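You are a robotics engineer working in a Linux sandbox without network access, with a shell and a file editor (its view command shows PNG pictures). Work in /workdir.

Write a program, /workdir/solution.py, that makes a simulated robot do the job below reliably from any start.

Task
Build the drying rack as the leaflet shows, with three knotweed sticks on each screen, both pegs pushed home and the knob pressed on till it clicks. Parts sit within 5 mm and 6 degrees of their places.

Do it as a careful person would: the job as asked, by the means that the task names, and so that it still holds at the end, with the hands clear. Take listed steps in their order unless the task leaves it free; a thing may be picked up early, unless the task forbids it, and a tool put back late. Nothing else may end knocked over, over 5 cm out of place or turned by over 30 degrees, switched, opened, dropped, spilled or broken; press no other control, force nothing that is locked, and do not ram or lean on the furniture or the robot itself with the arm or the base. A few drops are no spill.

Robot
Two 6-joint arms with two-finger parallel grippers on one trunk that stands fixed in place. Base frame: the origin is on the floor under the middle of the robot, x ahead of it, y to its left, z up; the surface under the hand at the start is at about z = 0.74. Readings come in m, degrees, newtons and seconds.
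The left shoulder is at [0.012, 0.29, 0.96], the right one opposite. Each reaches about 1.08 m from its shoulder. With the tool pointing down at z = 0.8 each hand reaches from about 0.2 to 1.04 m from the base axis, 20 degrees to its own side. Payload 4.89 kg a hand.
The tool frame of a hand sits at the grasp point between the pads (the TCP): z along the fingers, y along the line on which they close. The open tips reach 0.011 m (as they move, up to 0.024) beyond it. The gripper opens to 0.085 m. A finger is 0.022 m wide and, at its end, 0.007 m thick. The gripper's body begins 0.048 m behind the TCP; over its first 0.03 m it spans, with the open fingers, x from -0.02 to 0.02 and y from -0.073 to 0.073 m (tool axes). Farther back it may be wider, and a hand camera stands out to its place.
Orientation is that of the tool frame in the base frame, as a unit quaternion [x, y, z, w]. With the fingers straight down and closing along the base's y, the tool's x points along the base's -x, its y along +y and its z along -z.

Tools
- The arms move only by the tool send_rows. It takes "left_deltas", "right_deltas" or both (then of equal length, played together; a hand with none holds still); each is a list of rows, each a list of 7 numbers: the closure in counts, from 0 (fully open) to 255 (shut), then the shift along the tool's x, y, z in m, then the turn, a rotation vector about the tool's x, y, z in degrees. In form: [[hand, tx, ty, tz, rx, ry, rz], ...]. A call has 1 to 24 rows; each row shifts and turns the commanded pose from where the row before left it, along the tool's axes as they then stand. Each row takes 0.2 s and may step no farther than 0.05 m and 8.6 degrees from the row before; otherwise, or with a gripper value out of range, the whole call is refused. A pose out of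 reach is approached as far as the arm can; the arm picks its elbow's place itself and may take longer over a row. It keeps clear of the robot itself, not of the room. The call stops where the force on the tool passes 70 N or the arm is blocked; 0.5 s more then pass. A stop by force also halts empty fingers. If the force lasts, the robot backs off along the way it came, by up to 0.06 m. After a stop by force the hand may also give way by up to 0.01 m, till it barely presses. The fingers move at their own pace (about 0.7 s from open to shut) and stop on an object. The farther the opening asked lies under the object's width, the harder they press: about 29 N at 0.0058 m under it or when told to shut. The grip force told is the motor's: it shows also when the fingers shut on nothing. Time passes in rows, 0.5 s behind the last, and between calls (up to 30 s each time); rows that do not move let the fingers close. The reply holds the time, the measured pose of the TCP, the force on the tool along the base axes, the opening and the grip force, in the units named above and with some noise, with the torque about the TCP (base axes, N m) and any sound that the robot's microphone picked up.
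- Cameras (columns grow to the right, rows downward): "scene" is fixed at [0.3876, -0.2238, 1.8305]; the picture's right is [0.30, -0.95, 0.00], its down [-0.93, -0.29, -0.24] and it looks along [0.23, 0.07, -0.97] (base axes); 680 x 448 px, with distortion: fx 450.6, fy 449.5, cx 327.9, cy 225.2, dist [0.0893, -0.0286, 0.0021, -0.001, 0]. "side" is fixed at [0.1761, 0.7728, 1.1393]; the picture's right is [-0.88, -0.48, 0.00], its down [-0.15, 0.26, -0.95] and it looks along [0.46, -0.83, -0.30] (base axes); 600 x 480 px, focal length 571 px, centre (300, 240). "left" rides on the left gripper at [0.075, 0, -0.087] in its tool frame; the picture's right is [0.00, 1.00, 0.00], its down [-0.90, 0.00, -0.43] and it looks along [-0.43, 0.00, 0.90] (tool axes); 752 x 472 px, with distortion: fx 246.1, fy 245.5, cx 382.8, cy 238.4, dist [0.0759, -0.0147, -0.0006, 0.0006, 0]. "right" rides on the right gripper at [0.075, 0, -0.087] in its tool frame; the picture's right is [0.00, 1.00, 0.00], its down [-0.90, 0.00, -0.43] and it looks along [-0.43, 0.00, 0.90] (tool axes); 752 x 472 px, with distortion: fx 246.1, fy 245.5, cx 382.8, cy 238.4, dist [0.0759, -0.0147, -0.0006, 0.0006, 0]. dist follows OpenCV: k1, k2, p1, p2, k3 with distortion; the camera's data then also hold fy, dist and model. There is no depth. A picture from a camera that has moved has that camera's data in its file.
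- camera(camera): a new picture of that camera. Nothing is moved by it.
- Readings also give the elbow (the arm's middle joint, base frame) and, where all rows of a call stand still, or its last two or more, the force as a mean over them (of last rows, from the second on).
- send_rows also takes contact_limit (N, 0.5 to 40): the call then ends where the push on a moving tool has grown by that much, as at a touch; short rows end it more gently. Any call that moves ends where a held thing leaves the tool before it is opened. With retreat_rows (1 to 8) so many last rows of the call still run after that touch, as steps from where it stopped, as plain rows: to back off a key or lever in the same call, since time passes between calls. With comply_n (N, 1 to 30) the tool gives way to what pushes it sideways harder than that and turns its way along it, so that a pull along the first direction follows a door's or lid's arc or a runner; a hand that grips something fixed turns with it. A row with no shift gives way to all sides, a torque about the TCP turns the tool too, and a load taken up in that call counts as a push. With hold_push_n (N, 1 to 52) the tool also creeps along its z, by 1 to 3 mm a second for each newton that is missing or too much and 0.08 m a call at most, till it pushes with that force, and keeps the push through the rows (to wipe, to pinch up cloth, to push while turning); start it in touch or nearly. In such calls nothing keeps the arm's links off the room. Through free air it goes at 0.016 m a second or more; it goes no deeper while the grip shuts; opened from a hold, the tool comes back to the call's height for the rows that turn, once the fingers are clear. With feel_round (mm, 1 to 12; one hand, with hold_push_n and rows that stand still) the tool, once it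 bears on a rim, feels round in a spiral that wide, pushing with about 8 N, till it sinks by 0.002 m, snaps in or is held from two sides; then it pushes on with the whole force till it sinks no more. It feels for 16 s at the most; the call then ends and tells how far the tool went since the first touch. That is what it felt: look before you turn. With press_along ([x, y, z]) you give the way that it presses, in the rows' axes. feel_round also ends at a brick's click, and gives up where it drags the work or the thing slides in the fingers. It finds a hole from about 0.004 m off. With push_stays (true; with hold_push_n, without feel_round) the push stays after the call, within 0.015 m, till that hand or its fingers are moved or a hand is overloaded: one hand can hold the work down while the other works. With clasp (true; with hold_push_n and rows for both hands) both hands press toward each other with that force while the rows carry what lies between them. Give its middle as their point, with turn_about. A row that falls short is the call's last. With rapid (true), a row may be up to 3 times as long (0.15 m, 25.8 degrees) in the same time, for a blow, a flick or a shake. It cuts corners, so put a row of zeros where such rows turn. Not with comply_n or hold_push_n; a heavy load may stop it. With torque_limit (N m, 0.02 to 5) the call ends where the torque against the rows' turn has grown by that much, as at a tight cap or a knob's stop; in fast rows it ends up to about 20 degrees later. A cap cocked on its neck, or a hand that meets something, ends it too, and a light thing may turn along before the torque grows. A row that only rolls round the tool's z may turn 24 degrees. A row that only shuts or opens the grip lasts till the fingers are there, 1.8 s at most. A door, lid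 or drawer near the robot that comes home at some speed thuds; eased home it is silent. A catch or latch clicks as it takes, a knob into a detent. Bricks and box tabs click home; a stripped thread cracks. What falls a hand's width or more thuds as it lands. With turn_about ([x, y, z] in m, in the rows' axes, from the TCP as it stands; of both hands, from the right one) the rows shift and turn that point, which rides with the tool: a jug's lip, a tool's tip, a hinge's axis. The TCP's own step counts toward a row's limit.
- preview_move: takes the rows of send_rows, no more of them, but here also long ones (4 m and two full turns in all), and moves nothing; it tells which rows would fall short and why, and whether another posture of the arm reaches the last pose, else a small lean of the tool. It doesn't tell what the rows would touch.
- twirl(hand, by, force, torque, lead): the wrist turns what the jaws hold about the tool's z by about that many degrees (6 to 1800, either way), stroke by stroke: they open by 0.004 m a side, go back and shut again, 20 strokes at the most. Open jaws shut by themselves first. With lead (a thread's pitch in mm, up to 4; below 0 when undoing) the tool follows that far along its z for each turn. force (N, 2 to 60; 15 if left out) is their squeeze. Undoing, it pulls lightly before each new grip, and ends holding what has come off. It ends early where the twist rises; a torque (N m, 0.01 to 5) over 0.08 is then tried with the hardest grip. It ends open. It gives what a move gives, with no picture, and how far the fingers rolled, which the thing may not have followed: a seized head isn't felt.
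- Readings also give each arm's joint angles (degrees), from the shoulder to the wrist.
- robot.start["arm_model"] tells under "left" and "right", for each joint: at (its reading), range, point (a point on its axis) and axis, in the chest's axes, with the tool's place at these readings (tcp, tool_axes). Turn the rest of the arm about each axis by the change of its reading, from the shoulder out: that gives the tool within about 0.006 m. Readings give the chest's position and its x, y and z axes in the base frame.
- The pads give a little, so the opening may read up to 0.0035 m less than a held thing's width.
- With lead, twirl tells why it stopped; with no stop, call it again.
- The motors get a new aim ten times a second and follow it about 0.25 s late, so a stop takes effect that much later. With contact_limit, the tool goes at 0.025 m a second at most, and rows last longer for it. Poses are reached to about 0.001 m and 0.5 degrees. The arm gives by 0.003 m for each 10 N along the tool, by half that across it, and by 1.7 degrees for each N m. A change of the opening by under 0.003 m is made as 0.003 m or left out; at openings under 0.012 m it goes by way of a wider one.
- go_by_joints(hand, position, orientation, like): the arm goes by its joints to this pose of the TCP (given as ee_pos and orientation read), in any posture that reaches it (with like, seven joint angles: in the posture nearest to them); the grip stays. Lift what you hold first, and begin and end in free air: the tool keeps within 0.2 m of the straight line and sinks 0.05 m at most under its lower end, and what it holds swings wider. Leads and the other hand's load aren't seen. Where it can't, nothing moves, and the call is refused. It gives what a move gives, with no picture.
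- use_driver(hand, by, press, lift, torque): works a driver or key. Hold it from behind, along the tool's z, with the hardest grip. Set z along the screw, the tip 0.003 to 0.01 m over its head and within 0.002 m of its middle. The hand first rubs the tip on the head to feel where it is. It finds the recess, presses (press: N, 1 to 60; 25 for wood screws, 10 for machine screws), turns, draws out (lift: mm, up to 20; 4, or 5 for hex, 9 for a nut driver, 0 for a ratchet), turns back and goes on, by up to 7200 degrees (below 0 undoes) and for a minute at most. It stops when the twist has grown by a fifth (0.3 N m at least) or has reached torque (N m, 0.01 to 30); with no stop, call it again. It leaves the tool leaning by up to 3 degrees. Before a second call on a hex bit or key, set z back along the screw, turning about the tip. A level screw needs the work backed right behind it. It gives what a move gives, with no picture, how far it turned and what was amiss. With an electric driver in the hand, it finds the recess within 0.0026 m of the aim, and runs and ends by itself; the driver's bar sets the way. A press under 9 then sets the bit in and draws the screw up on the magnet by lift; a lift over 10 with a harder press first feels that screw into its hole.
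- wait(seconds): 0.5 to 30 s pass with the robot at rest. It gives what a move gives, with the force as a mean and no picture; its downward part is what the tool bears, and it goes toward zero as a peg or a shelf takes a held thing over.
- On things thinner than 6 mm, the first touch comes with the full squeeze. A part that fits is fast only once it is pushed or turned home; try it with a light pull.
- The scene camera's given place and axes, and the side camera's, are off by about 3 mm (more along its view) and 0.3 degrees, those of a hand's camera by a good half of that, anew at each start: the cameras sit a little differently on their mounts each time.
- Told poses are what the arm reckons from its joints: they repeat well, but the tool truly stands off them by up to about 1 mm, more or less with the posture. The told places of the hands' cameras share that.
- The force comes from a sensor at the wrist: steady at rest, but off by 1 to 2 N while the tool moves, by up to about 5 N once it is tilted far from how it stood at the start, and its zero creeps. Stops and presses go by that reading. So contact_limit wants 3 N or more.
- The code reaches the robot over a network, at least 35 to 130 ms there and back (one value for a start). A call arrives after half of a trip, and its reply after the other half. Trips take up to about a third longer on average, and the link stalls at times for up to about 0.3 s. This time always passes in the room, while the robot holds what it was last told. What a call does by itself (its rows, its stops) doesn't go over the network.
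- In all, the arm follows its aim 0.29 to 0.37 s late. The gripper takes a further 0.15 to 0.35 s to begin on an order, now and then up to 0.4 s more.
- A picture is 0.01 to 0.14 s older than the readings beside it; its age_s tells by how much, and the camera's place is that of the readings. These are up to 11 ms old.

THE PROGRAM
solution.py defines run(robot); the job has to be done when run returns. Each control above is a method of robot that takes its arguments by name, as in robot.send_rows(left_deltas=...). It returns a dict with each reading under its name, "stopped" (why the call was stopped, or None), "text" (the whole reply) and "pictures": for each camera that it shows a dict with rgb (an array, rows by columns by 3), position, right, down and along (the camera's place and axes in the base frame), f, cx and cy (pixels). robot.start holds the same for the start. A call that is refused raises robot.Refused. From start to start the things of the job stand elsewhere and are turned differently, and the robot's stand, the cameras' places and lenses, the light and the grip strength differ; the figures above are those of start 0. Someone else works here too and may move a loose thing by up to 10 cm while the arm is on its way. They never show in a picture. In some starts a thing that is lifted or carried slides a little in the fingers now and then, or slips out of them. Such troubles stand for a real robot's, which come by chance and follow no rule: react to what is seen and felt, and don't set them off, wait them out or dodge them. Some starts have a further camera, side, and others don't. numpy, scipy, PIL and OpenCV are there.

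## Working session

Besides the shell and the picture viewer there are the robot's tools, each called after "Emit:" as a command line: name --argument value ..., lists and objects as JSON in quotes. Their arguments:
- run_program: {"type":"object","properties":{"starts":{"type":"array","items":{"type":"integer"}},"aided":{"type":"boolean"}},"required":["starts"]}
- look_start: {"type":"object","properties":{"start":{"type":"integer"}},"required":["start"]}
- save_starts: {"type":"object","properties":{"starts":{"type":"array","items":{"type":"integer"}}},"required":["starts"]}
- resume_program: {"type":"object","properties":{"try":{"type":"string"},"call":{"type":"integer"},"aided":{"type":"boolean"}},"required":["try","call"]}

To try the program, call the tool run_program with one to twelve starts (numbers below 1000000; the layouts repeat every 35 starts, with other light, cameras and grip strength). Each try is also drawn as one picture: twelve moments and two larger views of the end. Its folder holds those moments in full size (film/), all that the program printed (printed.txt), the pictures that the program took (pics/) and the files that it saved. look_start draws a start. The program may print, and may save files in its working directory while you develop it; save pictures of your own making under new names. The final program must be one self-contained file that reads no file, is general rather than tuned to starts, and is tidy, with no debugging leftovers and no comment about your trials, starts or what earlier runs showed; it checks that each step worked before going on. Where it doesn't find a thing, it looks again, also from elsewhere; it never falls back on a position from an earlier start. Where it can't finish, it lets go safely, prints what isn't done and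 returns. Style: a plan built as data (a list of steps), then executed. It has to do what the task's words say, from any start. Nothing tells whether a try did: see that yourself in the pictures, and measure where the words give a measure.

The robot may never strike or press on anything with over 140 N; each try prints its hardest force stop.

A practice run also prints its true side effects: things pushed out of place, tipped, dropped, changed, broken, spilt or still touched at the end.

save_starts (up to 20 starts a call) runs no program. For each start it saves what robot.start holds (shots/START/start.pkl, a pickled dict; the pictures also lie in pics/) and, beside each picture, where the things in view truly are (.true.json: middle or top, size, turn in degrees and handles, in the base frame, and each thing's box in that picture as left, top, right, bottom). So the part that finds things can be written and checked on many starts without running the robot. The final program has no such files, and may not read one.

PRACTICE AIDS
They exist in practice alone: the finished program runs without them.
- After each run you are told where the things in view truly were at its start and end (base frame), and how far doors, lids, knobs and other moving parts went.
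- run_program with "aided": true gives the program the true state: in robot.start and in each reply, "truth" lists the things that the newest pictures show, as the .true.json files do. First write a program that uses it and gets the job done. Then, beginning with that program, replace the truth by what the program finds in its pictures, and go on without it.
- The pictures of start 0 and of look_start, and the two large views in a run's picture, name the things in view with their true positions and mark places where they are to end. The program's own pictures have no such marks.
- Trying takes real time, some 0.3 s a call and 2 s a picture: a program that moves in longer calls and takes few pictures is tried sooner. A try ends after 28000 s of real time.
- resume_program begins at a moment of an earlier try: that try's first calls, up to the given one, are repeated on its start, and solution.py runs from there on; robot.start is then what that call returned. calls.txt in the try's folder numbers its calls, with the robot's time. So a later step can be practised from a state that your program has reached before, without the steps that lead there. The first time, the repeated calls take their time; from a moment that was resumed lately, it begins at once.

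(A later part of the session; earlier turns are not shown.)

```bash
cd /workdir; cat src/h_choose.py src/i_look.py
```

```text
# ---------------------------------------------------------------------------
# Choosing a part, a hand and a grasp
# ---------------------------------------------------------------------------

@dataclass
class Choice:
    """One way to do a step: which part, hand, grasp and spin (by number), opening and seat."""
    step: Step
    thing: Thing
    arm: Arm
    grasp: int
    spin: int
    opening: float
    seat: np.ndarray
    origin: np.ndarray | None = None

    @property
    def hold(self):
        return HANDLING[self.thing.kind].grasps[self.grasp][1]

    @property
    def taking(self):
        return self.thing.T @ HANDLING[self.thing.kind].spins[self.spin] @ self.hold


def way(world, step, seat, in_hand):
    """The tool's poses on a part's way in, down to its seat."""
    target = world.target(step)
    return [target @ offset @ seat @ inv(in_hand) for offset in (*step.way_in, np.eye(4))]


def seat_room(world, step, arm, seat, in_hand, things):
    poses = way(world, step, seat, in_hand)
    poses = [*swept(*poses, stride=25)[::-1], *swept(poses[-1], poses[-1] @ shift(z=-step.way_out), stride=25)]
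    return room(arm, poses, HANDLING[step.kind].release, world.placed(*things))


def pick_room(world, thing, arm, T, opening):
    obstacles = world.placed(thing)
    if thing.kind is stick_kind and abs(thing.T[2, 3] - MAT_Z - 8 * MM) < 2.5 * MM:
        obstacles.append((CLEATS, thing.T))
    return room(arm, [*swept(T, T @ shift(z=-HOVER), stride=17), shift(z=HOVER) @ T], opening, obstacles)


def choose(world, arms, step, things, rooms=ROOM_WANTED):
    """The handiest of the best grasps that have room both where a part lies and where it is to go; or None."""
    handling, target = HANDLING[step.kind], world.target(step)
    holds = [hold for _, hold in handling.grasps]
    alone = things if len(things) == 1 else ()

    @lru_cache(maxsize=None)
    def setting(arm, g, s):
        return seat_room(world, step, arm, step.seats[s], inv(holds[g]), alone)

    @lru_cache(maxsize=None)
    def taking(thing, arm, g, p, opening):
        return pick_room(world, thing, arm, thing.T @ handling.spins[p] @ holds[g], opening)

    @lru_cache(maxsize=None)
    def options(rank):
        found = []
        for g, arm in itertools.product((g for g, entry in enumerate(handling.grasps) if entry[0] == rank), arms):
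            picks = [(thing, p, arm.chain.solve(thing.T @ spin @ holds[g]))
                     for thing in things for p, spin in enumerate(handling.spins) if thing.tried[arm, g, p] < 2]
            picks = [pick for pick in picks if pick[2] is not None]
            for s, seat in enumerate(step.seats if picks else ()):
                last = arm.chain.solve(target @ seat @ holds[g])
                found += [(arm.effort(first, last) + 3 * (s // 2) + p // 2, thing, arm, g, p, s)
                          for thing, p, first in picks if last is not None]
        return sorted(found, key=lambda option: option[0])

    ranks = sorted({rank for rank, _ in handling.grasps})
    for rank, wanted in sorted(itertools.product(ranks, rooms), key=lambda pair: pair[1] < 0):
        for _, thing, arm, g, p, s in options(rank):
            for opening in handling.openings[-1:] if thing.tried[arm, g, p] else handling.openings:
                if taking(thing, arm, g, p, opening) >= wanted and setting(arm, g, s) >= wanted:
                    note("choice", arm.name, "wanted", wanted, "grasp", g, "spin", p, "opening", opening, "seat", s)  # dev
                    return Choice(step, thing, arm, g, p, opening, step.seats[s])
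    return None


def best_seat(world, choice):
    """The seat, with the part the same way round, that has most room for it as it really sits in the fingers."""
    step, arm = choice.step, choice.arm
    seats = [choice.seat, *(seat for seat in step.seats if apart(seat, choice.seat)[1] < 30)]
    rooms = []
    for seat in seats:
        rooms.append(seat_room(world, step, arm, seat, arm.in_hand, [arm.load]))
        if rooms[-1] > 0:
            break
    if max(rooms) < NO_ROOM:
        raise Setback(f"the {step.kind.name} sits badly in the fingers")
    return seats[int(np.argmax(rooms))]


def rest_of(poses, T):
    """What is left of a way for a tool that is on it already; nothing if it is not."""
    path = swept(*poses[1:], stride=4)
    nearest = min(range(len(path) - 1), key=lambda k: apart(path[k], T)[0])
    return path[nearest:] if max(apart(path[nearest], T)) < 7 else []


def way_off(world, step, arm):
    """Poses that bring a part into the open from where it was taken: straight up, or back along its way in."""
    axes, obstacles = world.target(step)[:3, :3], world.placed(arm.load)
    ways = [[shift(z=HOVER) @ arm.T]]
    if world.in_rack(arm.load):
        ways.insert(0, [pose(axes @ offset[:3, 3]) @ arm.T for offset in step.way_in[::-1]])
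    return max(ways, key=lambda poses: min(clearance([arm.load.kind.shape], T @ arm.in_hand, obstacles, -2 * MM)
                                           for T in swept(arm.T, *poses, stride=8)))


def choose_approach(world, arms, target, holds, opening, thing):
    """The first of the holds on a target that an empty hand can come to, and the handiest arm for it."""
    for wanted, hold in itertools.product(ROOM_WANTED, holds):
        path = swept(target @ hold, target @ hold @ shift(z=-HOVER), stride=17)
        able = [arm for arm in arms if room(arm, path, opening, world.placed(thing)) >= wanted]
        if able:
            return min(able, key=lambda arm: arm.effort(arm.chain.solve(path[0]))), hold
    raise Setback(f"no hand can get at the {thing.kind.name}")


def vantage(world, arm, thing):
    """The tool's pose from which its camera sees most of a thing, and from another side than now."""
    shape, T = thing.placed
    points, middle = apply(T, shape.points[::1 + len(shape.points) // 60]), apply(T, shape.middle)
    others, options = world.placed(thing), []
    for bearing, tilt in itertools.product(range(0, 360, 30), (20, 40, 60)):
        eye = pose(middle) @ turn(Z, bearing) @ turn(Y, -tilt) @ turn(X, 180) @ turn(Z, 90) @ shift(z=-230)
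        tool = eye @ inv(CAMERA_MOUNT)
        aside = np.linalg.norm(np.cross(eye[:3, 2], unit(middle - (arm.T @ CAMERA_MOUNT)[:3, 3])))
        hidden = np.min([other.cast(apply(inv(U), eye[:3, 3]), (points - eye[:3, 3]) @ U[:3, :3]) for other, U in others], 0)
        options.append((np.mean(hidden > 0.99) + 0.3 * aside - 0.001 * apart(arm.T, tool)[1], tool))
    for _, tool in sorted(options, key=lambda option: -option[0]):
        if room(arm, [tool, tool @ shift(z=25)], arm.opening, world.placed()) > 0:
            return tool
    raise Setback(f"the {thing.kind.name} cannot be looked at")


def hemmed_in(world, arms, thing):
    """Whether no hand has good room to take a thing."""
    handling = HANDLING[thing.kind]
    return not any(pick_room(world, thing, arm, thing.T @ spin @ hold, handling.openings[-1]) >= max(ROOM_WANTED)
                   for _, hold in handling.grasps for spin in handling.spins for arm in arms)


def free_spots(world, thing):
    """Level frames on the bare table between the mats, those furthest from all things first."""
    mats = [other for other in world.things if other.kind in mat_kinds]
    base = world.built()["base"]
    centre = np.mean([other.T[:3, 3] for other in mats], 0) if len(mats) == 2 else base.T[:3, 3]
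    axes = pose((*centre[:2], TABLE_Z), mats[0].T[:3, :3] if mats else np.eye(3))
    depth = 145 - 0.8 * thing.kind.shape.radius / MM
    spots = [axes @ shift(x, y) for x in np.linspace(-depth, depth, 13) for y in range(-100, 101, 25)]
    points = np.array([spot[:3, 3] + 5 * MM * Z for spot in spots])
    spare = np.min([other.kind.shape.box_distance(apply(inv(other.T), points)) - 0.04 * (other is base)
                    for other in world.things if other is not thing], 0)
    return [spots[k] for k in np.argsort(-spare)]


def choose_relay(world, arms, step, thing):
    """A way to lay a thing down somewhere else, from where it can be taken for the step; or None."""
    later, shape = world.foreseen(PLAN[:PLAN.index(step)]), thing.kind.shape
    lie = lying(shape, pose(rotation=thing.T[:3, :3]), on=0)
    obstacles = [other.placed for other in world.things if other is not thing]
    tests = 0
    for spot, angle in itertools.product(free_spots(world, thing)[:40:4], (0, 45, -45, 90, -90, 135, -135, 180)):
        place = spot @ turn(Z, angle)
        if tests < 16 and all(gap(shape, place @ lie, *other) > (0.002 if other[0].plain else 0.015) for other in obstacles):
            tests += 1
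            if choose(later, arms, step, [Thing(thing.kind, place @ lie)], ROOM_WANTED[:2]):
                move = Step("lay down", thing.kind.name, thing.kind, place, (), (shift(z=50), shift(z=20)), (lie,), push=3.5)
                choice = choose(world, arms, move, [thing])
                if choice:
                    return choice
    return None


# ---------------------------------------------------------------------------
# Getting about and looking
# ---------------------------------------------------------------------------

DOWN = turn(Y, 180)
PARKING = {"left": pose((0.36, 0.62, 1.10)) @ DOWN, "right": pose((0.36, -0.70, 1.10)) @ DOWN}
STATIONS = {"left": ((0.44, 0.32), (0.74, 0.32), (0.70, 0.03)),
            "right": ((0.42, -0.60), (0.74, -0.58), (0.76, -0.26), (0.44, -0.18))}
STATION_CHANGES = (((0, 0, 0), 0), ((0.07, 0.08, 0.03), 60), ((-0.05, -0.07, -0.02), -60))
UNSEEN = (TABLE, pose((0, 0, 1.0)))
SURVEYED = (side_kind, base_kind, leaflet_kind, *mat_kinds, rail_kind, screen_kind, stick_kind, knob_kind, holder_kind, peg_kind)
NEEDED = (base_kind, leaflet_kind, *HANDLING)


class Scout:
    """Moves the arms through free air and keeps the picture of the world up to date."""

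    def __init__(self, robot):
        self.arms = [Arm(robot, name) for name in ("left", "right")]
        self.world = World()
        self.surveys = 0
        self.stale = True

    def travel(self, arm, goal):
        for other in self.arms:
            if other is not arm:
                self.park(other)
        self.go(arm, goal)

    def park(self, arm):
        if apart(arm.T, PARKING[arm.name])[0] > 20:
            self.go(arm, PARKING[arm.name])

    def go(self, arm, goal):
        obstacles = self.world.placed(arm.load) + ([] if self.surveys else [UNSEEN])
        path = next(filter(arm.can_follow, itertools.islice(routes(arm, goal, obstacles), 12)), None)
        if path is None:
            raise Setback("no free way was found")
        stopped = arm.move(*path, stride=45)
        if stopped:
            self.stale = True
            raise Setback(f"stopped on the way ({stopped})")

    def lose(self, thing):
        self.world.things.remove(thing)
        self.stale = True

    def missing(self, kinds):
        return [kind for kind in kinds if self.world.count(kind) < kind.count]

    def survey(self):
        """Looks over the whole table, each time from other places, and brings the world up to date."""
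        offset, swing = STATION_CHANGES[self.surveys % len(STATION_CHANGES)]
        views = []
        for arm in (arm for arm in self.arms if not arm.load):
            own = []
            for x, y in STATIONS[arm.name]:
                station = pose(np.add((x, y, 1.08), offset)) @ turn(Z, swing) @ DOWN
                if not self.surveys or room(arm, [station], FULL_OPENING, self.world.placed()) > 0:
                    self.travel(arm, station)
                    arm.grip(FULL_OPENING)
                    own.append(arm.look())
            if arm.mount is None:
                arm.mount = calibrated_mount(own)
                for view in own:
                    view.T = view.T @ inv(CAMERA_MOUNT) @ arm.mount
            views += own
        self.surveys += 1
        self.stale = False
        self.review(views)
        self.discover(views)

    def review(self, views):
        """Refits the loose things and an empty base, and forgets those that are no longer there."""
        world, finder = self.world, Finder(views, self.world.tall())
        for thing in list(world.things):
            if thing.kind in (base_kind, *HANDLING) and thing not in (arm.load for arm in self.arms):
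                if not thing.name or len(world.built()) == 1:
                    best = finder.clearest(*thing.placed)
                    result = self.refit(thing, best, (1.5, 1.5, 1, 1, 1, 1.5))
                    if result.believed:
                        thing.T = settled(thing.kind, result, best, world.placed(thing)).T
                    elif result.count > 30:
                        world.things.remove(thing)

    def discover(self, views):
        world = self.world
        for kind in self.missing(SURVEYED):
            for found in Finder(views, world.tall()).find(kind, world.placed(), kind.count - world.count(kind)):
                note("found", kind.name, brief(found))  # dev
                world.add(kind, found.T)

    def inspect(self, thing):
        """Takes a close look at a loose part."""
        arm = min(self.arms, key=lambda arm: np.linalg.norm(arm.chain.points[0] - thing.T[:3, 3]))
        self.travel(arm, vantage(self.world, arm, thing))
        self.sight_loose(thing, [arm.look()])

    def refit(self, thing, views, doubt, frame=None, start=None):
        others = self.world.placed(thing, *(arm.load for arm in self.arms))
        result = judge(thing.kind, thing.T if start is None else start, views, others, doubt, frame)
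        note("refit", thing.name or thing.kind.name, brief(result, thing.T))  # dev
        return result

    def sight_loose(self, thing, views):
        """Refits a part that is about to be taken; it may have been moved, or be the other way round."""
        middle = pose(apply(thing.T, thing.kind.shape.middle))
        result = likeliest([self.refit(thing, views, (2.5, 2.5, 2, 1.5, 1.5, 3)),
                            self.refit(thing, views, (8, 8, 2, 3, 3, 8)),
                            self.refit(thing, views, (5, 5, 2, 1.5, 1.5, 3), start=middle @ HALF_TURN @ inv(middle) @ thing.T)])
        if not result.believed:
            self.lose(thing)
            raise Setback(f"the {thing.kind.name} is not where it was")
        if apart(result.T, thing.T)[1] > 90 and thing.kind in (stick_kind, rail_kind):
            result.T = result.T @ HALF_TURN
        thing.T = settled(thing.kind, result, views, self.world.placed(thing)).T
        note("settled", brief(Fit(thing.T), result.T))  # dev

    def sight_rack(self, view, hosts, *ignored):
        """Refits the rack as a whole, standing level on the table, then the parts that are to take the next one."""
        built = self.world.built()
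        self.world.move_rack(level(built["base"].T))
        frame = [built["base"], *(thing for thing in built.values() if thing.kind in (side_kind, rail_kind))]
        others = self.world.placed(*frame, *ignored)
        result = fit([thing.placed for thing in frame], [view], others, (2, 2, 0.4, 0.1, 0.1, 1))
        note("rack", brief(result, frame[0].T))  # dev
        if result.count > 50 and result.edges > 0.25:
            self.world.move_rack(level(result.T))
        elif result.count > 100:
            self.stale = True
            raise Setback("the rack is not where it was")
        for host in (built[name] for name in hosts if name != "base"):
            result = self.refit(host, [view], HANDLING[host.kind].play, host.T)
            if result.believed:
                host.T = result.T

    def sight_load(self, arm, view, doubt):
        """Finds how the part sits in the fingers: it can only slide and swing between the pads."""
        thing = arm.load
        thing.T = arm.T @ arm.in_hand
        pads = arm.T @ shift(z=tip_depth(arm.opening) - 8)
        result = likeliest(self.refit(thing, [view], (loose, 0.3, loose, 0.3, loose, 0.3), pads) for loose in (doubt, 2.5, 7))
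        if result.believed:
            note("load", (twist_between(arm.T @ arm.in_hand, result.T) / np.repeat([MM, np.radians(1)], 3)).round(1), round(result.edges, 2))  # dev
            thing.T, arm.in_hand = result.T, inv(arm.T) @ result.T
        view.blockers.append(thing.placed)
```

```bash
cd /workdir; cat src/j_job.py src/z_dev.py; cat work/build.py work/lg.sh
```

```text
# ---------------------------------------------------------------------------
# Carrying out the plan
# ---------------------------------------------------------------------------

SQUEEZE = 6.5
ATTEMPTS = 7
HEAD_AND_TENON = 25.2
KNOB_TOP = 27.4
PRESS_FORCES = (25, 40, 50)


class Job(Scout):
    def __init__(self, robot):
        super().__init__(robot)
        self.refused = robot.Refused
        self.carrying = None
        self.setbacks = Counter()
        self.actions = {"make room round": self.make_room, "fit": self.fit,
                        "push home": self.push_home, "press on": self.press_on}

    def undone(self, plan):
        built = self.world.built()
        return [step for step in plan if step.name not in built or step.action not in built[step.name].done]

    def carry_out(self, plan):
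        """Always works on the first step that is not done, so one that comes undone is done again."""
        while self.undone(plan):
            step = self.undone(plan)[0]
            checkpoint(self, step)  # dev
            try:
                self.catch_up(step)
                self.actions[step.action](step)
            except (Setback, self.refused) as setback:
                print(f"{step}: {setback}")
                note("SETBACK", step, setback)  # dev
                self.setbacks[step] += 1
                self.stale |= self.setbacks[step] % 3 == 0
                self.safely(self.back_off)
                if self.setbacks[step] == ATTEMPTS:
                    return

    def safely(self, action, *arguments):
        try:
            action(*arguments)
        except (Setback, self.refused) as setback:
            print(setback)
            note("UNSAFE", setback)  # dev

    def finish(self):
        self.safely(self.put_back)
        for arm in self.arms:
            self.safely(self.park, arm)

    def catch_up(self, step):
        """Looks round till nothing is missing; a small part that stays hidden may wait till its turn."""
        if self.carrying and not (self.stale and self.carrying.step is step):
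            self.put_back()
        wanted = step.action == "fit" and not self.world.loose(step.kind)
        for _ in STATION_CHANGES if self.stale or wanted else ():
            self.survey()
            if not self.missing(NEEDED):
                break
        if "base" not in self.world.built() or step.action == "fit" and not self.world.loose(step.kind):
            raise Setback(f"no {step.kind.name if self.world.built() else 'base'} was found")

    def back_off(self):
        """Withdraws a hand that has stopped at its work, and gives up a part that has left its fingers."""
        for arm in self.arms:
            if arm.load and not arm.holds():
                self.lose(arm.load)
                arm.load = self.carrying = None
            if arm.load:
                arm.move(*arm.way_back, contact_limit=10)
            elif arm.depth:
                arm.move(arm.T @ shift(z=-arm.depth))
            arm.way_back, arm.depth = [], 0

    # Taking a part and setting it down

    def make_room(self, step):
        """Lays elsewhere the parts that would be hard to take once the rack stands."""
        bare, finished = self.world.foreseen([]), self.world.foreseen(PLAN)
        for kind, last in {later.kind: later for later in PLAN if later.action == "fit"}.items():
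            for thing in self.world.loose(kind) if kind is not side_kind else ():
                if hemmed_in(finished, self.arms, thing):
                    self.inspect(thing)
                    if hemmed_in(finished, self.arms, thing) and not hemmed_in(bare, self.arms, thing):
                        self.relay(last, thing)
        self.world.built()[step.name].done.add(step.action)

    def relay(self, step, thing):
        choice = choose_relay(self.world, self.arms, step, thing)
        note("relay", thing.kind.name, choice and choice.step.place[:2, 3])  # dev
        if choice:
            self.set_in(self.take(choice))
            self.sight_loose(thing, [choice.arm.look()])

    def fit(self, step):
        choice = self.carrying or self.take(self.pick(step))
        self.set_in(choice)
        self.check(step, choice.thing, choice.arm)

    def pick(self, step):
        """A way to do the step; a part that lies in the rack is taken before any other."""
        things = self.world.loose(step.kind)
        things = [thing for thing in things if self.world.in_rack(thing)] or things
        choice = choose(self.world, self.arms, step, things)
        for thing, remedy in itertools.product(things, (self.inspect, partial(self.relay, step))):
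            if choice is None:
                remedy(thing)
                choice = choose(self.world, self.arms, step, [thing])
        if choice is None:
            self.stale = True
            raise Setback(f"no {step.kind.name} can be taken and set in")
        return choice

    def take(self, choice):
        thing, arm, handling = choice.thing, choice.arm, HANDLING[choice.thing.kind]
        thing.tried[arm, choice.grasp, choice.spin] += 1
        arm.grip(choice.opening)
        views = []
        for _ in range(2):
            expected = choice.taking
            self.travel(arm, expected @ shift(z=-HOVER))
            views.append(arm.look())
            self.sight_loose(thing, views)
            if pick_room(self.world, thing, arm, choice.taking, choice.opening) < NO_ROOM:
                raise Setback(f"the fingers have no room at the {thing.kind.name}")
            if max(apart(expected, choice.taking)) < 5:
                break
        arm.advance(choice.taking)
        arm.grip(handling.width - SQUEEZE)
        if abs(arm.opening - handling.width) > 3.5:
            arm.grip(choice.opening)
            raise Setback(f"the {thing.kind.name} was not gripped")
        arm.load, arm.in_hand, arm.held_at = thing, inv(choice.hold), arm.opening
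        choice.origin = arm.T @ arm.in_hand
        self.carrying = choice
        return choice

    def set_in(self, choice):
        """Brings the part to its seat, looking on the way and trying a little aside where it is blocked."""
        step, arm, world = choice.step, choice.arm, self.world

        def poses():
            return way(world, step, choice.seat, arm.in_hand)

        def observe():
            view = arm.look()
            self.sight_load(arm, view, 0.5)
            if step.hosts:
                self.sight_rack(view, step.hosts, choice.thing)
            choice.seat = best_seat(world, choice)

        rest = rest_of(poses(), arm.T) if arm.depth else []
        if not (rest and self.seat(step, arm, rest)):
            if arm.depth:
                arm.move(*(arm.way_back or way_off(world, step, arm)))
                self.sight_load(arm, arm.look(), 1.2)
                choice.seat = best_seat(world, choice)
            arm.way_back, arm.depth = [], 0
            self.travel(arm, poses()[0])
            observe()
            for nudge in step.nudges:
                arm.way_back, arm.depth = poses()[:1], step.way_out
                arm.move(poses()[1])
                observe()
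                *ahead, last = poses()[1:]
                ahead = [pose(world.target(step)[:3, :3] @ nudge) @ T for T in ahead]
                arm.move(ahead[0])
                if self.seat(step, arm, [*ahead, last]):
                    break
            else:
                raise Setback(f"the {step.kind.name} does not go in")
        self.let_go(arm, step.way_out)

    def seat(self, step, arm, poses):
        """Moves gently through the poses, slowest where the part enters; tells whether it got to the last."""
        arm.way_back, arm.depth = way(self.world, step, self.carrying.seat, arm.in_hand)[-2::-1], step.way_out
        mouth = between(poses[0], poses[1], min(1, 8 / max(apart(*poses[:2])[0], 1)))
        arm.move(*swept(poses[0], mouth, stride=2.1)[1:], *poses[1:], contact_limit=step.push)
        note("seated", (twist_between(poses[-1], arm.T) * 1000).round(1))  # dev
        return apart(arm.T, poses[-1])[0] < step.short

    def let_go(self, arm, way_out):
        arm.load.T, release = arm.T @ arm.in_hand, HANDLING[arm.load.kind].release
        arm.load = self.carrying = None
        arm.grip(release)
        arm.move(arm.T @ shift(z=-way_out))
        arm.way_back, arm.depth = [], 0

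    def put_back(self):
        """Returns the part in hand to where it was taken."""
        if self.carrying:
            arm = self.carrying.arm
            goal = self.carrying.origin @ inv(arm.in_hand)
            if apart(arm.T, goal)[0] > 5:
                self.travel(arm, shift(z=HOVER) @ goal)
                arm.move(goal, contact_limit=5)
            self.let_go(arm, HOVER)

    def check(self, step, thing, arm):
        """Looks whether the part is in its place, if need be from a second side; only then is the step done."""
        base, views = self.world.built()["base"], []
        for last in (False, True):
            before, view = base.T, arm.look()
            self.sight_rack(view, step.hosts, thing)
            for earlier in views:
                earlier.T = base.T @ inv(before) @ earlier.T
            views.append(view)
            thing.T = target = self.world.target(step)
            result = likeliest(self.refit(thing, views, share * np.array(step.leeway), target) for share in (0.4, 1.2))
            error = twist_between(target, result.T) / np.repeat([MM, np.radians(1)], 3)
            note("check", step, result.believed, error.round(1))  # dev
            if result.believed and (np.abs(error) < step.leeway).all():
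                thing.name, thing.place = step.name, step.place
                thing.done.add(step.action)
                return
            if not last:
                self.travel(arm, vantage(self.world, arm, thing))
        thing.T, thing.name, thing.done = result.T, "", set()
        if not result.believed:
            self.lose(thing)
        raise Setback(f"the {step.kind.name} is not in its place")

    # Making parts fast

    def come_to(self, step, holds, opening):
        """Brings an empty hand to the first possible of the `holds`, given in the frame of the step's place."""
        thing = self.world.built()[step.name]
        arm, hold = choose_approach(self.world, self.arms, self.world.target(step), holds, opening, thing)
        arm.grip(opening)
        self.travel(arm, self.world.target(step) @ hold @ shift(z=-HOVER))
        self.sight_rack(arm.look(), step.hosts)
        return thing, arm, self.world.target(step) @ hold

    def push_home(self, step):
        """Pinches the peg's head against the tenon, so that the push does not rack the sides."""
        holds = [grasp((-2.6, 0, 5.3 + 0.36 * corner(lean)), side, lean, HEAD_AND_TENON)
                 for lean in (0, 12, -12, 24, -24) for side in (90, -90)]
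        peg, arm, goal = self.come_to(step, holds, 74)
        arm.advance(goal)
        arm.grip(HEAD_AND_TENON - SQUEEZE)
        pinched = arm.opening
        note("pinched", pinched)  # dev
        arm.grip(50)
        self.back_off()
        if pinched > HEAD_AND_TENON + 1.5:
            raise Setback("the peg has not gone home")
        self.check(step, peg, arm)

    def press_on(self, step):
        """Presses the knob with the shut fingertips, harder each time, till it clicks."""
        holds = [grasp((0, 0, KNOB_TOP + corner(lean)), side, lean, 0)
                 for lean in (0, 12, -12) for side in (90, -90, 45, -45, 135, -135, 0, 180)]
        knob, arm, goal = self.come_to(step, holds, 0)
        arm.depth = HOVER
        arm.move(goal @ shift(z=-15), goal @ shift(z=2), contact_limit=5)
        for force in PRESS_FORCES:
            arm.send([np.zeros(6)] * 12, hold_push_n=force)
            clicked = any(either.clicks for either in self.arms)
            if clicked:
                break
        self.back_off()
        arm.move(goal @ shift(z=-HOVER))
        arm.grip(50)
        if not clicked:
            raise Setback("the knob has not clicked")
        self.check(step, knob, arm)


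def run(robot):
    job = Job(robot)
    restore(job)  # dev
    job.carry_out(PLAN)
    job.finish()
    undone = job.undone(PLAN)
    print("Not done: " + "; ".join(map(str, undone)) if undone else "The drying rack is built.")


# ---- dev harness (not in the final build) ----
import os, pickle, time, json, traceback
_LOG = None
_CALLS = [0]
_T0 = time.time()
DEV = {}
np.set_printoptions(precision=3, suppress=True, linewidth=200, legacy="1.25")
KINDS = [side_kind, leaflet_kind, *mat_kinds, base_kind, rail_kind, screen_kind, stick_kind, knob_kind, holder_kind, peg_kind]


def note(*a):
    global _LOG
    if _LOG is None:
        _LOG = open("log.txt", "w")
    print(f"[{_CALLS[0]}]", *a, file=_LOG, flush=True)


def brief(r, old=None):
    s = f"e{r.edges:.2f} c{r.colour:.2f} n{r.count} at {(r.T[:3, 3] * 1000).round(1).tolist()} h{heading(r.T[:, 0]):.1f}"
    if old is not None:
        s += f" d{((r.T[:3, 3] - old[:3, 3]) * 1000).round(1).tolist()} r{np.degrees(rotvec(r.T @ inv(old))).round(1).tolist()}"
    return s


def log_move(arm, rows, options, goal):
    r = arm.reply
    sound = [l for l in r["text"].splitlines() if any(w in l.lower() for w in ("sound", "click", "thud", "heard", "fell", "short"))]
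    e = (arm.T[:3, 3] - goal[:3, 3]) * 1000
    note("  mv", arm.name[0], len(rows), options or "", "t", r["time_s"], (arm.T[:3, 3] * 1000).round(1).tolist(), "err", e.round(1).tolist(), round(apart(arm.T, goal)[1], 2),
         "F", arm.reading("force").tolist(), "w", round(arm.opening, 1), "M", arm.reading("moment").tolist(), "STOP " + r["stopped"][:90] if r["stopped"] else "")
    extra = [l for l in r["text"].splitlines() if not l.startswith(("time_s", "left_", "right_", "chest", "stopped in row")) and "joints allow" not in l]
    if extra:
        note("  TEXT", *extra)


def log_view(arm, view):
    told = view.T @ inv(CAMERA_MOUNT)
    note("  pic", arm.name[0], "told-tool", ((told[:3, 3] - arm.T[:3, 3]) * 1000).round(2).tolist(), round(apart(told, arm.T)[1], 2))
    job = DEV["job"]
    with open("views.pkl", "ab") as f:
        pickle.dump(dict(call=_CALLS[0], arm=arm.name, T=arm.T, opening=arm.opening, **state_of(job)), f)


def state_of(job):
    w = job.world
    return dict(things=[(KINDS.index(t.kind), t.T, t.name, t.place) for t in w.things], fixtures=[T for _, T in w.fixtures[1:]],
                done=[set(t.done) for t in w.things], surveys=job.surveys, arms=[dict(asked=a.asked, mount=a.mount, in_hand=a.in_hand,
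                                                load=w.things.index(a.load) if a.load in w.things else None) for a in job.arms])


def set_state(job, s):
    w = job.world
    w.things = [Thing(KINDS[k], T, name, place) for k, T, name, place in s["things"]]
    w.fixtures[1:] = [(SIDE_HOLDER, T) for T in s["fixtures"]]
    job.surveys = s["surveys"]
    job.stale = False
    for t, done in zip(w.things, s.get("done") or [{"fit", "make room round"} if t.name and len(w.built()) > 1 else set() for t in w.things]):
        t.done = set(done)
    for a, d in zip(job.arms, s["arms"]):
        a.asked, a.mount, a.in_hand = d["asked"], d["mount"], d["in_hand"]
        a.load = None if d["load"] is None else w.things[d["load"]]


def checkpoint(job, step):
    note("STEP", step, "cpu %.0f real %.0f" % (time.process_time(), time.time() - _T0))
    pickle.dump(dict(state_of(job), start=DEV["start"]), open(f"state_{_CALLS[0]}.pkl", "wb"))
    if DEV.get("until") == str(step):
        raise KeyboardInterrupt


def restore(job):
    DEV["job"] = job
    if "resume" in DEV:
        set_state(job, DEV["resume"])
    return "resume" in DEV


class Counting:
    def __init__(self, robot):
        self._r, self.start, self.Refused = robot, dict(robot.start), robot.Refused

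    def __getattr__(self, name):
        def call(*a, **k):
            _CALLS[0] += 1
            return getattr(self._r, name)(*a, **k)
        return call


_run = run


def run(robot):
    robot = Counting(robot)
    if os.path.exists("/workdir/work/dev.json"):
        DEV.update(json.load(open("/workdir/work/dev.json")))
    if DEV.get("state"):
        DEV["resume"] = pickle.load(open(DEV["state"], "rb"))
        _CALLS[0] = int(DEV["state"].split("_")[-1][:-4])
        first = DEV["resume"]["start"]
        now = dict(robot.start)
        _init = Arm.__init__

        def init(self, r, name):
            r.start = first
            _init(self, r, name)
            self.reply = now
            self.aim = self.T
        Arm.__init__ = init
        DEV["start"] = first
    else:
        DEV["start"] = {k: v for k, v in robot.start.items() if k != "pictures"}
    try:
        if DEV.get("script"):
            exec(open(DEV["script"]).read(), dict(globals(), robot=robot))
        else:
            _run(robot)
    except KeyboardInterrupt:
        pass
    except Exception:
        note(traceback.format_exc())
        print(traceback.format_exc()[-300:])
    note("END cpu %.0f real %.0f" % (time.process_time(), time.time() - _T0))
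import sys,glob,json,re
final='final' in sys.argv
out=''
for f in sorted(glob.glob('/workdir/src/*.py')):
    if final and 'z_dev' in f: continue
    s=open(f).read()
    if final: s=''.join(l for l in s.splitlines(True) if not l.rstrip().endswith('# dev'))
    out+=s
compile(out,'solution.py','exec')
open('/workdir/solution.py','w').write(out)
json.dump(dict(a.split('=',1) for a in sys.argv[1:] if '=' in a),open('/workdir/work/dev.json','w'))
print('built',len(out.splitlines()),'lines', 'final' if final else 'dev')
#!/bin/bash
# compact log: lg.sh RUN [pattern]
grep -E "${2:-STEP|choice|seated|INSEAT|check|STOP|TEXT|SETBACK|END|Error|Traceback}" /workdir/runs/$1/log.txt | cut -c1-${3:-170}
```

```bash
cd /workdir; cat work/dev.py work/ed.py work/t3.py work/f9.py; ls runs | tail -30
```

```text
import sys,json,glob,time,pickle,os
for _f in sorted(glob.glob('/workdir/src/*.py')): exec(compile(open(_f).read(),_f,'exec'))
np.set_printoptions(precision=3,suppress=True,linewidth=170)
def load(f,opening=85):
    f=f.replace('.png','').replace('.json','')
    d=json.load(open(f+'.json')); d['rgb']=cv2.imread(f+'.png')[:,:,::-1]; v=View(d); v.name=f
    if 'left' in f or 'right' in f: v.blockers=[(sh,v.T@inv(CAMERA_MOUNT)) for sh in hand_shapes(opening)]
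    return v
def truth(s):
    T={}
    for c in ['scene','left','right','side']:
        try: d=json.load(open(f'/workdir/shots/{s}/pics/000_{c}.true.json'))
        except: continue
        for t in d['things']: T[(t['name'],tuple(t['centre']))]=t
    return list(T.values())
def img(v): return np.clip(255*(v.rgb/255)**0.8,0,255).astype(np.uint8)[:,:,::-1].copy()
def draw(shape,T,views,others=(),tile=400,pad=15,text=""):
    ims=[]
    for v in views:
        o=Outline(shape,T,v,others,3,saturation)
        if not len(o.local): continue
        lo=o.pixels.min(0)-pad; hi=o.pixels.max(0)+pad; s=tile/(hi-lo).max()
        A=np.array([[s,0,-lo[0]*s],[0,s,-lo[1]*s]])
        im=cv2.warpAffine(img(v),A,(tile,tile),flags=cv2.INTER_CUBIC)
        for p,b in zip((o.pixels-lo)*s,o.bare): cv2.circle(im,(int(p[0]*8),int(p[1]*8)),7,(255,0,0) if b else (0,255,255),-1,cv2.LINE_AA,3)
        cv2.putText(im,text,(3,14),0,0.45,(0,0,255),1)
        ims.append(im)
    return ims
def tiles(ims,cols,out='/workdir/work/m.png'):
    ims=ims+[0*ims[0]]*(-len(ims)%cols)
    cv2.imwrite(out,np.vstack([np.hstack(ims[i:i+cols]) for i in range(0,len(ims),cols)]))
def survey(s): return [load(f) for f in sorted(glob.glob(f'/workdir/runs/007_start{s}/pics/*.png')) if 'scene' not in f and 'side' not in f and '000_' not in f]
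def calib(V):
    for h in ('left','right'):
        W=[v for v in V if h in v.name]
        if W:
            m=calibrated_mount(W)
            for v in W: v.T=v.T@inv(CAMERA_MOUNT)@m
    return V
def records(run):
    out=[]
    with open(f'/workdir/runs/{run}/views.pkl','rb') as f:
        while True:
            try: out.append(pickle.load(f))
            except EOFError: break
    pics=sorted(p for p in glob.glob(f'/workdir/runs/{run}/pics/*.png') if '000_' not in p and ('left' in p or 'right' in p))
    pics=pics[len(pics)-len(out):]
    for r,p in zip(out,pics):
        r['file']=p
    return {r['call']:r for r in out}
def rview(r):
    v=load(r['file']); a=r['arms'][r['arm']=='right']
    v.told=v.T
    v.T=r['T']@(CAMERA_MOUNT if a['mount'] is None else a['mount']); v.blockers=[(s,r['T']) for s in hand_shapes(round(r['opening']))]
    return v
def rworld(r):
    w=World(); w.things=[Thing(KINDS[k],T,n,p) for k,T,n,p in r['things']]; w.fixtures+=[(SIDE_HOLDER,T) for T in r['fixtures']]
    return w
def show(T): return f"{(T[:3,3]*1000).round(1).tolist()} r{np.degrees(rotvec(T)).round(2).tolist()}"
def overlay(v,placed,box=None,scale=3,others=()):
    im=img(v)
    if box is None: box=(0,0,*v.size)
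    x0,y0,x1,y1=box
    im=cv2.resize(im[y0:y1,x0:x1],None,fx=scale,fy=scale,interpolation=cv2.INTER_CUBIC)
    for k,(s,T) in enumerate(placed):
        o=Outline(s,T,v,[*others,*placed[:k],*placed[k+1:]],3,saturation)
        for p,b in zip((o.pixels+0.5-(x0,y0))*scale-0.5,o.bare): cv2.circle(im,(int(p[0]*8),int(p[1]*8)),7,(255,0,0) if b else (0,255,255),-1,cv2.LINE_AA,3)
    return im
class FakeRobot:
    Refused=KeyError
    def __init__(s,start): s.start=start
def job_at(path):
    st=pickle.load(open(path,'rb')); job=Job(FakeRobot(st['start'])); set_state(job,st); DEV['job']=job; return job
def stepn(name): return next(s for s in PLAN if s.name.startswith(name))
def layout_views(s):
    if s<12: return calib(survey(s))
    run=glob.glob(f'/workdir/runs/0[12][90]_start{s}')[0].split('/')[-1]
    arms=pickle.load(open(f'/workdir/work/lay/{s}.pkl','rb'))['arms']; V=[]
    for r in records(run).values():
        r['arms']=arms; V.append(rview(r))
    return V
def sub(f,a,b,n=1):
    f='/workdir/src/'+f if '/' not in f else f
    s=open(f).read(); assert s.count(a)>=1,(f,a); open(f,'w').write(s.replace(a,b) if n==0 else s.replace(a,b,n))
def cut(f,a,b,new):
    f='/workdir/src/'+f if '/' not in f else f
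    s=open(f).read(); i=s.index(a); j=s.index(b,i) if b else len(s); open(f,'w').write(s[:i]+new+s[j:])
exec(open('/workdir/work/dev.py').read())
A=records(sys.argv[1]); bx=eval(sys.argv[2]); sc=500/(bx[2]-bx[0])
ims=[]
for c in sys.argv[3:]:
    raw=c.endswith('r'); r=A[int(c.rstrip('r'))]; v=rview(r); w=rworld(r)
    im=overlay(v,[] if raw else [t.placed for t in w.things if t.name],bx,sc); cv2.putText(im,c,(3,20),0,0.7,(0,0,255),2); ims.append(im)
tiles(ims,min(3,len(ims)))
exec(open('/workdir/work/dev.py').read())
note=lambda *a:None
import re
for run in sys.argv[1:]:
    A=records(run); first=int(re.search(r'\[(\d+)\] found',open(f'/workdir/runs/{run}/log.txt').read()).group(1))
    st=pickle.load(open(f'/workdir/runs/{run}/state_0.pkl','rb')); job=Job(FakeRobot(st['start']))
    later=A[min(c for c in A if c>first)]
    V=[]
    for c in sorted(A):
        if c<=first: A[c]['arms']=later['arms']; V.append(rview(A[c]))
    t=time.process_time(); job.discover(V); old=rworld(later)
    s=''
    for th in job.world.things:
        c=[o for o in old.things if o.kind is th.kind]
        d=min([np.linalg.norm(apply(o.T,o.kind.shape.middle)-apply(th.T,th.kind.shape.middle))*1000 for o in c],default=999)
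        if d>1.5: s+=f' {th.kind.name} {(th.T[:3,3]*1000).round(1)} d{d:.1f};'
    print(run,'cpu %.0f'%(time.process_time()-t),'missing',[k.name for k in job.missing(SURVEYED)],s)
020_start33
020_start34
021_start0
022_start0
023_start0
024_start107
024_start119
024_start125
024_start133
025_start133
026_start106
026_start109
026_start111
026_start118
026_start121
026_start122
026_start130
026_start154
027_start143
027_start145
027_start147
027_start148
027_start149
027_start150
027_start151
027_start152
027_start155
027_start158
027_start171
027_start173
```

```bash
cd /workdir; work/lg.sh 027_start171 "STEP|choice|seated|check|STOP|SETBACK|END|Error|Traceback|rack" 200 | head -70
```

```text
[0] STEP make room round the base cpu 0 real 0
[29] choice right wanted 1.4 grasp 0 spin 1 opening 30 seat 2
[29] choice left wanted 1.4 grasp 0 spin 0 opening 24 seat 0
[50] seated [-0.4 -0.4 -0.2 -1.5  1.8 -4.7]
[53] STEP fit the first side cpu 38 real 258
[53] choice right wanted 1.4 grasp 1 spin 0 opening 32 seat 0
[68] rack e0.29 c0.00 n194 at [637.5, -206.6, 771.9] h-90.3 d[2.0, 3.1, -0.1] r[0.0, -0.0, -0.2]
[70] rack e0.28 c0.00 n195 at [637.5, -206.4, 771.9] h-90.4 d[-0.0, 0.2, -0.1] r[0.0, -0.0, -0.0]
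[72]   mv r 5 {'contact_limit': 6} t 137.4 [637.3, -140.2, 966.1] err [0.2, -0.1, 23.4] 0.41 F [1.3, 0.2, 0.0] w 10.0 M [-0.03, 0.14, 0.01] STOP stopped in row 5 (right hand): the force on the tool ch
[72] seated [ -0.3  -0.1 -23.4   5.2  -2.3   4.2]
[74] rack e0.29 c0.00 n194 at [637.3, -206.2, 771.9] h-90.4 d[-0.2, 0.2, -0.1] r[0.0, -0.0, -0.0]
[76]   mv r 5 {'contact_limit': 6} t 141.5 [636.7, -139.7, 966.4] err [-0.2, 0.2, 23.6] 0.49 F [0.4, 0.5, 0.1] w 10.0 M [-0.08, 0.1, -0.01] STOP stopped in row 5 (right hand): the force on the tool ch
[76] seated [  0.    0.2 -23.6  -7.4   1.5  -4. ]
[78] rack e0.29 c0.00 n194 at [637.4, -206.3, 771.9] h-90.5 d[0.0, -0.1, -0.1] r[0.0, -0.0, -0.1]
[80]   mv r 5 {'contact_limit': 6} t 145.7 [637.2, -141.2, 966.5] err [0.2, -1.2, 23.7] 0.2 F [0.7, 0.1, 0.3] w 10.0 M [-0.03, 0.12, 0.0] STOP stopped in row 5 (right hand): the force on the tool chan
[80] seated [ -0.4  -1.2 -23.7   2.4   1.5  -2.1]
[82] rack e0.28 c0.00 n195 at [637.5, -206.8, 771.9] h-90.3 d[0.1, -0.5, -0.1] r[0.0, -0.0, 0.1]
[84]   mv r 5 {'contact_limit': 6} t 149.9 [636.8, -139.0, 966.2] err [-0.2, 1.5, 23.4] 0.14 F [1.2, 0.9, 0.6] w 10.0 M [-0.16, 0.17, -0.01] STOP stopped in row 5 (right hand): the force on the tool c
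[84] seated [ -0.    1.5 -23.4   1.9   1.6  -0.2]
[86] rack e0.29 c0.00 n194 at [637.3, -206.0, 771.8] h-90.3 d[-0.2, 0.8, -0.2] r[0.0, -0.0, -0.0]
[88]   mv r 5 {'contact_limit': 6} t 154.0 [637.5, -139.6, 966.2] err [0.7, 0.1, 23.4] 0.5 F [1.8, 0.6, -0.3] w 10.0 M [-0.12, 0.18, 0.01] STOP stopped in row 5 (right hand): the force on the tool cha
[88] seated [ -0.9   0.1 -23.4   5.8  -6.5  -0.3]
[90] rack e0.29 c0.00 n195 at [637.4, -206.5, 771.8] h-90.3 d[0.1, -0.5, -0.2] r[0.0, -0.0, 0.0]
[92]   mv r 5 {'contact_limit': 6} t 158.2 [635.9, -140.5, 966.3] err [-0.9, -0.3, 23.5] 0.12 F [1.4, 0.7, -0.1] w 10.0 M [-0.08, 0.19, 0.01] STOP stopped in row 5 (right hand): the force on the tool 
[92] seated [  0.7  -0.4 -23.5   1.3   1.5  -0.2]
[92] SETBACK fit the first side the side does not go in
[93] STEP fit the first side cpu 40 real 354
[96]   mv r 2 {'contact_limit': 5} t 168.5 [483.3, -590.0, 949.7] err [-0.4, -0.2, 4.0] 0.22 F [0.4, 1.0, -0.1] w 10.0 M [-0.24, 0.27, 0.01] STOP stopped in row 2 (right hand): the force on the tool c
[98] choice right wanted 1.4 grasp 1 spin 0 opening 22 seat 0
[110] rack e0.29 c0.00 n193 at [637.5, -206.4, 771.9] h-90.5 d[0.1, 0.1, -0.1] r[0.0, 0.0, -0.2]
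[112] rack e0.29 c0.00 n195 at [637.6, -206.3, 771.8] h-90.4 d[0.1, 0.1, -0.2] r[0.0, -0.0, 0.1]
[114]   mv r 5 {'contact_limit': 6} t 189.2 [636.9, -140.0, 966.6] err [-0.8, -0.0, 23.8] 0.1 F [1.2, 0.5, 0.8] w 10.0 M [-0.06, 0.21, -0.01] STOP stopped in row 5 (right hand): the force on the tool 
[114] seated [  0.7  -0.1 -23.8   1.    0.1  -1.5]
[116] rack e0.29 c0.00 n195 at [637.0, -206.2, 771.8] h-90.3 d[-0.6, 0.1, -0.2] r[0.0, -0.0, 0.1]
[118]   mv r 5 {'contact_limit': 6} t 193.4 [637.2, -140.2, 966.5] err [0.2, -0.3, 23.6] 0.31 F [1.0, 0.4, 0.6] w 10.0 M [-0.04, 0.16, -0.01] STOP stopped in row 5 (right hand): the force on the tool 
[118] seated [ -0.2  -0.4 -23.6  -5.   -2.1  -0.1]
[120] rack e0.28 c0.00 n195 at [637.2, -206.3, 771.9] h-90.3 d[0.2, -0.1, -0.1] r[0.0, -0.0, 0.0]
[122]   mv r 5 {'contact_limit': 6} t 197.5 [636.5, -141.0, 966.4] err [-0.6, -1.0, 23.5] 0.19 F [0.7, 0.4, 1.5] w 10.0 M [-0.11, 0.12, -0.01] STOP stopped in row 5 (right hand): the force on the tool
[122] seated [  0.6  -1.1 -23.5   2.8   1.9   0. ]
[124] rack e0.29 c0.00 n195 at [637.0, -206.2, 771.8] h-90.3 d[-0.2, 0.1, -0.2] r[0.0, -0.0, -0.0]
[126]   mv r 5 {'contact_limit': 6} t 201.7 [636.6, -138.5, 966.5] err [-0.4, 1.4, 23.6] 0.21 F [0.3, 1.0, 0.3] w 10.0 M [-0.11, 0.18, 0.0] STOP stopped in row 5 (right hand): the force on the tool ch
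[126] seated [  0.3   1.4 -23.6   3.4   1.6   0. ]
[128] rack e0.28 c0.00 n195 at [637.1, -206.4, 771.8] h-90.3 d[0.1, -0.2, -0.2] r[0.0, -0.0, -0.0]
[130]   mv r 5 {'contact_limit': 6} t 205.7 [638.3, -140.3, 966.5] err [1.3, -0.2, 23.6] 0.41 F [1.5, 0.4, 0.7] w 10.0 M [-0.04, 0.24, 0.0] STOP stopped in row 5 (right hand): the force on the tool ch
[130] seated [ -1.3  -0.2 -23.6  -6.8  -2.3  -0.7]
[132] rack e0.29 c0.00 n194 at [637.3, -206.6, 771.9] h-90.3 d[0.3, -0.2, -0.1] r[0.0, -0.0, 0.0]
[134]   mv r 5 {'contact_limit': 6} t 209.8 [635.9, -140.3, 966.8] err [-1.4, -0.0, 23.9] 0.24 F [0.0, 0.4, -0.6] w 10.0 M [-0.05, 0.11, -0.01] STOP stopped in row 5 (right hand): the force on the too
[134] seated [  1.3  -0.1 -23.9   1.5   3.7   0.9]
[134] SETBACK fit the first side the side does not go in
[135] STEP fit the first side cpu 43 real 472
[140] choice right wanted 1.4 grasp 0 spin 0 opening 32 seat 0
[153] rack e0.27 c0.00 n194 at [636.2, -207.9, 772.0] h-90.4 d[-1.1, -1.4, -0.0] r[0.0, -0.0, -0.1]
[155] rack e0.27 c0.00 n195 at [636.0, -207.3, 771.9] h-90.4 d[-0.2, 0.7, -0.1] r[0.0, 0.0, 0.1]
[157]   mv r 5 {'contact_limit': 6} t 244.4 [637.1, -140.9, 966.3] err [-0.1, -0.1, 23.6] 0.15 F [0.4, 1.0, 0.1] w 10.0 M [-0.09, 0.07, 0.0] STOP stopped in row 5 (right hand): the force on the tool c
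[157] seated [ -0.    0.1 -23.6   1.3   2.2   0.2]
[159] rack e0.27 c0.00 n195 at [636.1, -207.2, 771.9] h-90.5 d[0.1, 0.1, -0.1] r[0.0, 0.0, -0.1]
[161]   mv r 5 {'contact_limit': 6} t 248.5 [637.3, -140.8, 966.4] err [-0.1, -0.1, 23.7] 0.45 F [1.0, 0.6, 0.7] w 10.0 M [-0.07, 0.19, 0.0] STOP stopped in row 5 (right hand): the force on the tool c
[161] seated [ -0.1   0.  -23.7  -5.5  -5.4  -1.7]
[163] rack e0.27 c0.00 n194 at [635.8, -207.3, 772.0] h-90.5 d[-0.2, -0.1, -0.0] r[0.0, 0.0, -0.0]
[165]   mv r 5 {'contact_limit': 6} t 252.7 [637.7, -141.4, 966.2] err [0.5, -0.5, 23.4] 0.26 F [1.0, 0.0, 0.0] w 10.0 M [-0.03, 0.16, 0.0] STOP stopped in row 5 (right hand): the force on the tool ch
[165] seated [  0.6   0.5 -23.4   0.2   4.2  -1.8]
[167] rack e0.27 c0.00 n195 at [635.8, -207.2, 771.9] h-90.6 d[-0.0, 0.2, -0.1] r[0.0, 0.0, -0.1]
[169]   mv r 5 {'contact_limit': 6} t 256.8 [637.1, -139.2, 966.3] err [-0.2, 1.5, 23.5] 0.45 F [1.2, 0.5, 0.3] w 10.0 M [-0.03, 0.15, -0.01] STOP stopped in row 5 (right hand): the force on the tool 
[169] seated [ -0.1  -1.6 -23.5  -6.1  -1.1   4.7]
[171] rack e0.27 c0.00 n195 at [636.0, -207.2, 771.9] h-90.5 d[0.2, -0.0, -0.1] r[0.0, 0.0, 0.1]
[173]   mv r 5 {'contact_limit': 6} t 261.0 [639.0, -140.5, 966.4] err [1.6, 0.2, 23.6] 0.25 F [0.4, 0.5, 0.6] w 10.0 M [-0.09, 0.09, 0.0] STOP stopped in row 5 (right hand): the force on the tool cha
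[173] seated [  1.7  -0.3 -23.6   1.8   3.6  -1.5]
[175] rack e0.27 c0.00 n195 at [635.8, -207.3, 771.9] h-90.6 d[-0.2, -0.1, -0.1] r[0.0, 0.0, -0.0]
[177]   mv r 5 {'contact_limit': 6} t 265.2 [636.4, -140.9, 966.4] err [-0.9, -0.0, 23.6] 0.37 F [0.5, 0.4, 0.6] w 10.0 M [-0.1, 0.13, -0.01] STOP stopped in row 5 (right hand): the force on the tool 
[177] seated [ -0.7  -0.  -23.6   1.4   2.8   5.6]
```

```bash
cd /workdir; cat > work/rk.py <<'E'
import re,glob,sys,collections,numpy as np
D=collections.defaultdict(list)
for f in sorted(glob.glob('/workdir/runs/02[467]_*/log.txt')):
    step=None
    for l in open(f):
        m=re.search(r'STEP (.*) cpu',l)
        if m: step=m.group(1)
        m=re.search(r'\] rack e([\d.]+) c[\d.]+ n(\d+)',l)
        if m: D[re.sub(r'(front|middle|back) stick of the','stick',step)].append((float(m.group(1)),int(m.group(2)),f.split('/')[-2]))
for k,v in D.items():
    e=np.array([x[0] for x in v]); n=np.array([x[1] for x in v])
    print(k.ljust(28),len(v),'e',np.percentile(e,[0,2,10,50,90]).round(2),'n',np.percentile(n,[0,10,50]).round(), collections.Counter(x[2][9:] for x in v if x[0]<0.38).most_common(4))
E
python work/rk.py; work/lg.sh 027_start171 "STEP|SETBACK|found|END" 120 | sed -n 20,50p
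```

```text
fit the first side           116 e [0.19 0.27 0.27 0.56 0.72] n [193. 194. 195.] [('171', 42), ('122', 1)]
fit the second side          70 e [0.39 0.4  0.43 0.5  0.56] n [577. 578. 582.] []
fit the bottom screen        70 e [0.   0.3  0.33 0.48 0.59] n [  0. 128. 156.] [('107', 1), ('119', 1), ('106', 1), ('118', 1)]
fit the stick bottom screen  195 e [0.44 0.47 0.49 0.55 0.6 ] n [148. 161. 335.] []
fit the middle screen        63 e [0.   0.   0.35 0.44 0.53] n [  0. 110. 130.] [('130', 3), ('148', 2), ('133', 1), ('106', 1)]
fit the stick middle screen  193 e [0.44 0.46 0.49 0.55 0.59] n [239. 256. 289.] []
fit the top screen           73 e [0.11 0.17 0.22 0.47 0.66] n [ 27.  38. 131.] [('130', 12)]
fit the stick top screen     191 e [0.44 0.48 0.51 0.56 0.61] n [197. 232. 255.] []
fit the rail                 57 e [0.35 0.37 0.4  0.47 0.58] n [67. 78. 97.] [('151', 2)]
fit the first peg            72 e [0.29 0.29 0.33 0.5  0.59] n [213. 267. 308.] [('155', 13)]
push home the first peg      39 e [0.46 0.46 0.49 0.54 0.58] n [684. 712. 734.] []
fit the second peg           58 e [0.33 0.37 0.42 0.52 0.57] n [218. 264. 308.] [('149', 1), ('158', 1)]
push home the second peg     36 e [0.37 0.39 0.45 0.5  0.53] n [624. 644. 655.] [('109', 1)]
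fit the knob                 58 e [0.4  0.4  0.44 0.48 0.53] n [ 92. 124. 515.] []
press on the knob            39 e [0.43 0.45 0.49 0.55 0.59] n [517. 616. 637.] []
[26] found stick e0.58 c0.90 n266 at [478.9, -291.3, 747.8] h12.3
[26] found knob e0.76 c0.87 n226 at [487.0, 122.7, 761.3] h0.1
[26] found peg e0.58 c0.80 n332 at [474.4, 170.6, 752.7] h48.2
[26] found peg e0.50 c0.77 n551 at [518.0, 185.7, 753.5] h85.3
[53] STEP fit the first side cpu 38 real 258
[92] SETBACK fit the first side the side does not go in
[93] STEP fit the first side cpu 40 real 354
[134] SETBACK fit the first side the side does not go in
[135] STEP fit the first side cpu 43 real 472
[177] SETBACK fit the first side the side does not go in
[178] STEP fit the first side cpu 45 real 574
[221] SETBACK fit the first side the side does not go in
[222] STEP fit the first side cpu 49 real 707
[268] SETBACK fit the first side the side does not go in
[269] STEP fit the first side cpu 51 real 816
[313] SETBACK fit the first side the side does not go in
[314] STEP fit the first side cpu 54 real 931
[326] found base e0.67 c0.87 n403 at [604.5, -206.5, 772.0] h90.0
[340] STEP make room round the base cpu 61 real 1020
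[340] STEP fit the second side cpu 61 real 1020
[361] STEP fit the bottom screen cpu 63 real 1074
[381] STEP fit the front stick of the bottom screen cpu 66 real 1122
[400] STEP fit the middle stick of the bottom screen cpu 71 real 1166
[419] STEP fit the back stick of the bottom screen cpu 79 real 1227
[437] STEP fit the middle screen cpu 81 real 1268
[456] STEP fit the front stick of the middle screen cpu 84 real 1314
[475] STEP fit the middle stick of the middle screen cpu 87 real 1359
[494] STEP fit the back stick of the middle screen cpu 94 real 1403
[514] STEP fit the top screen cpu 99 real 1452
[529] SETBACK fit the top screen stopped on the way (out of reach)
[529] STEP fit the top screen cpu 100 real 1505
```

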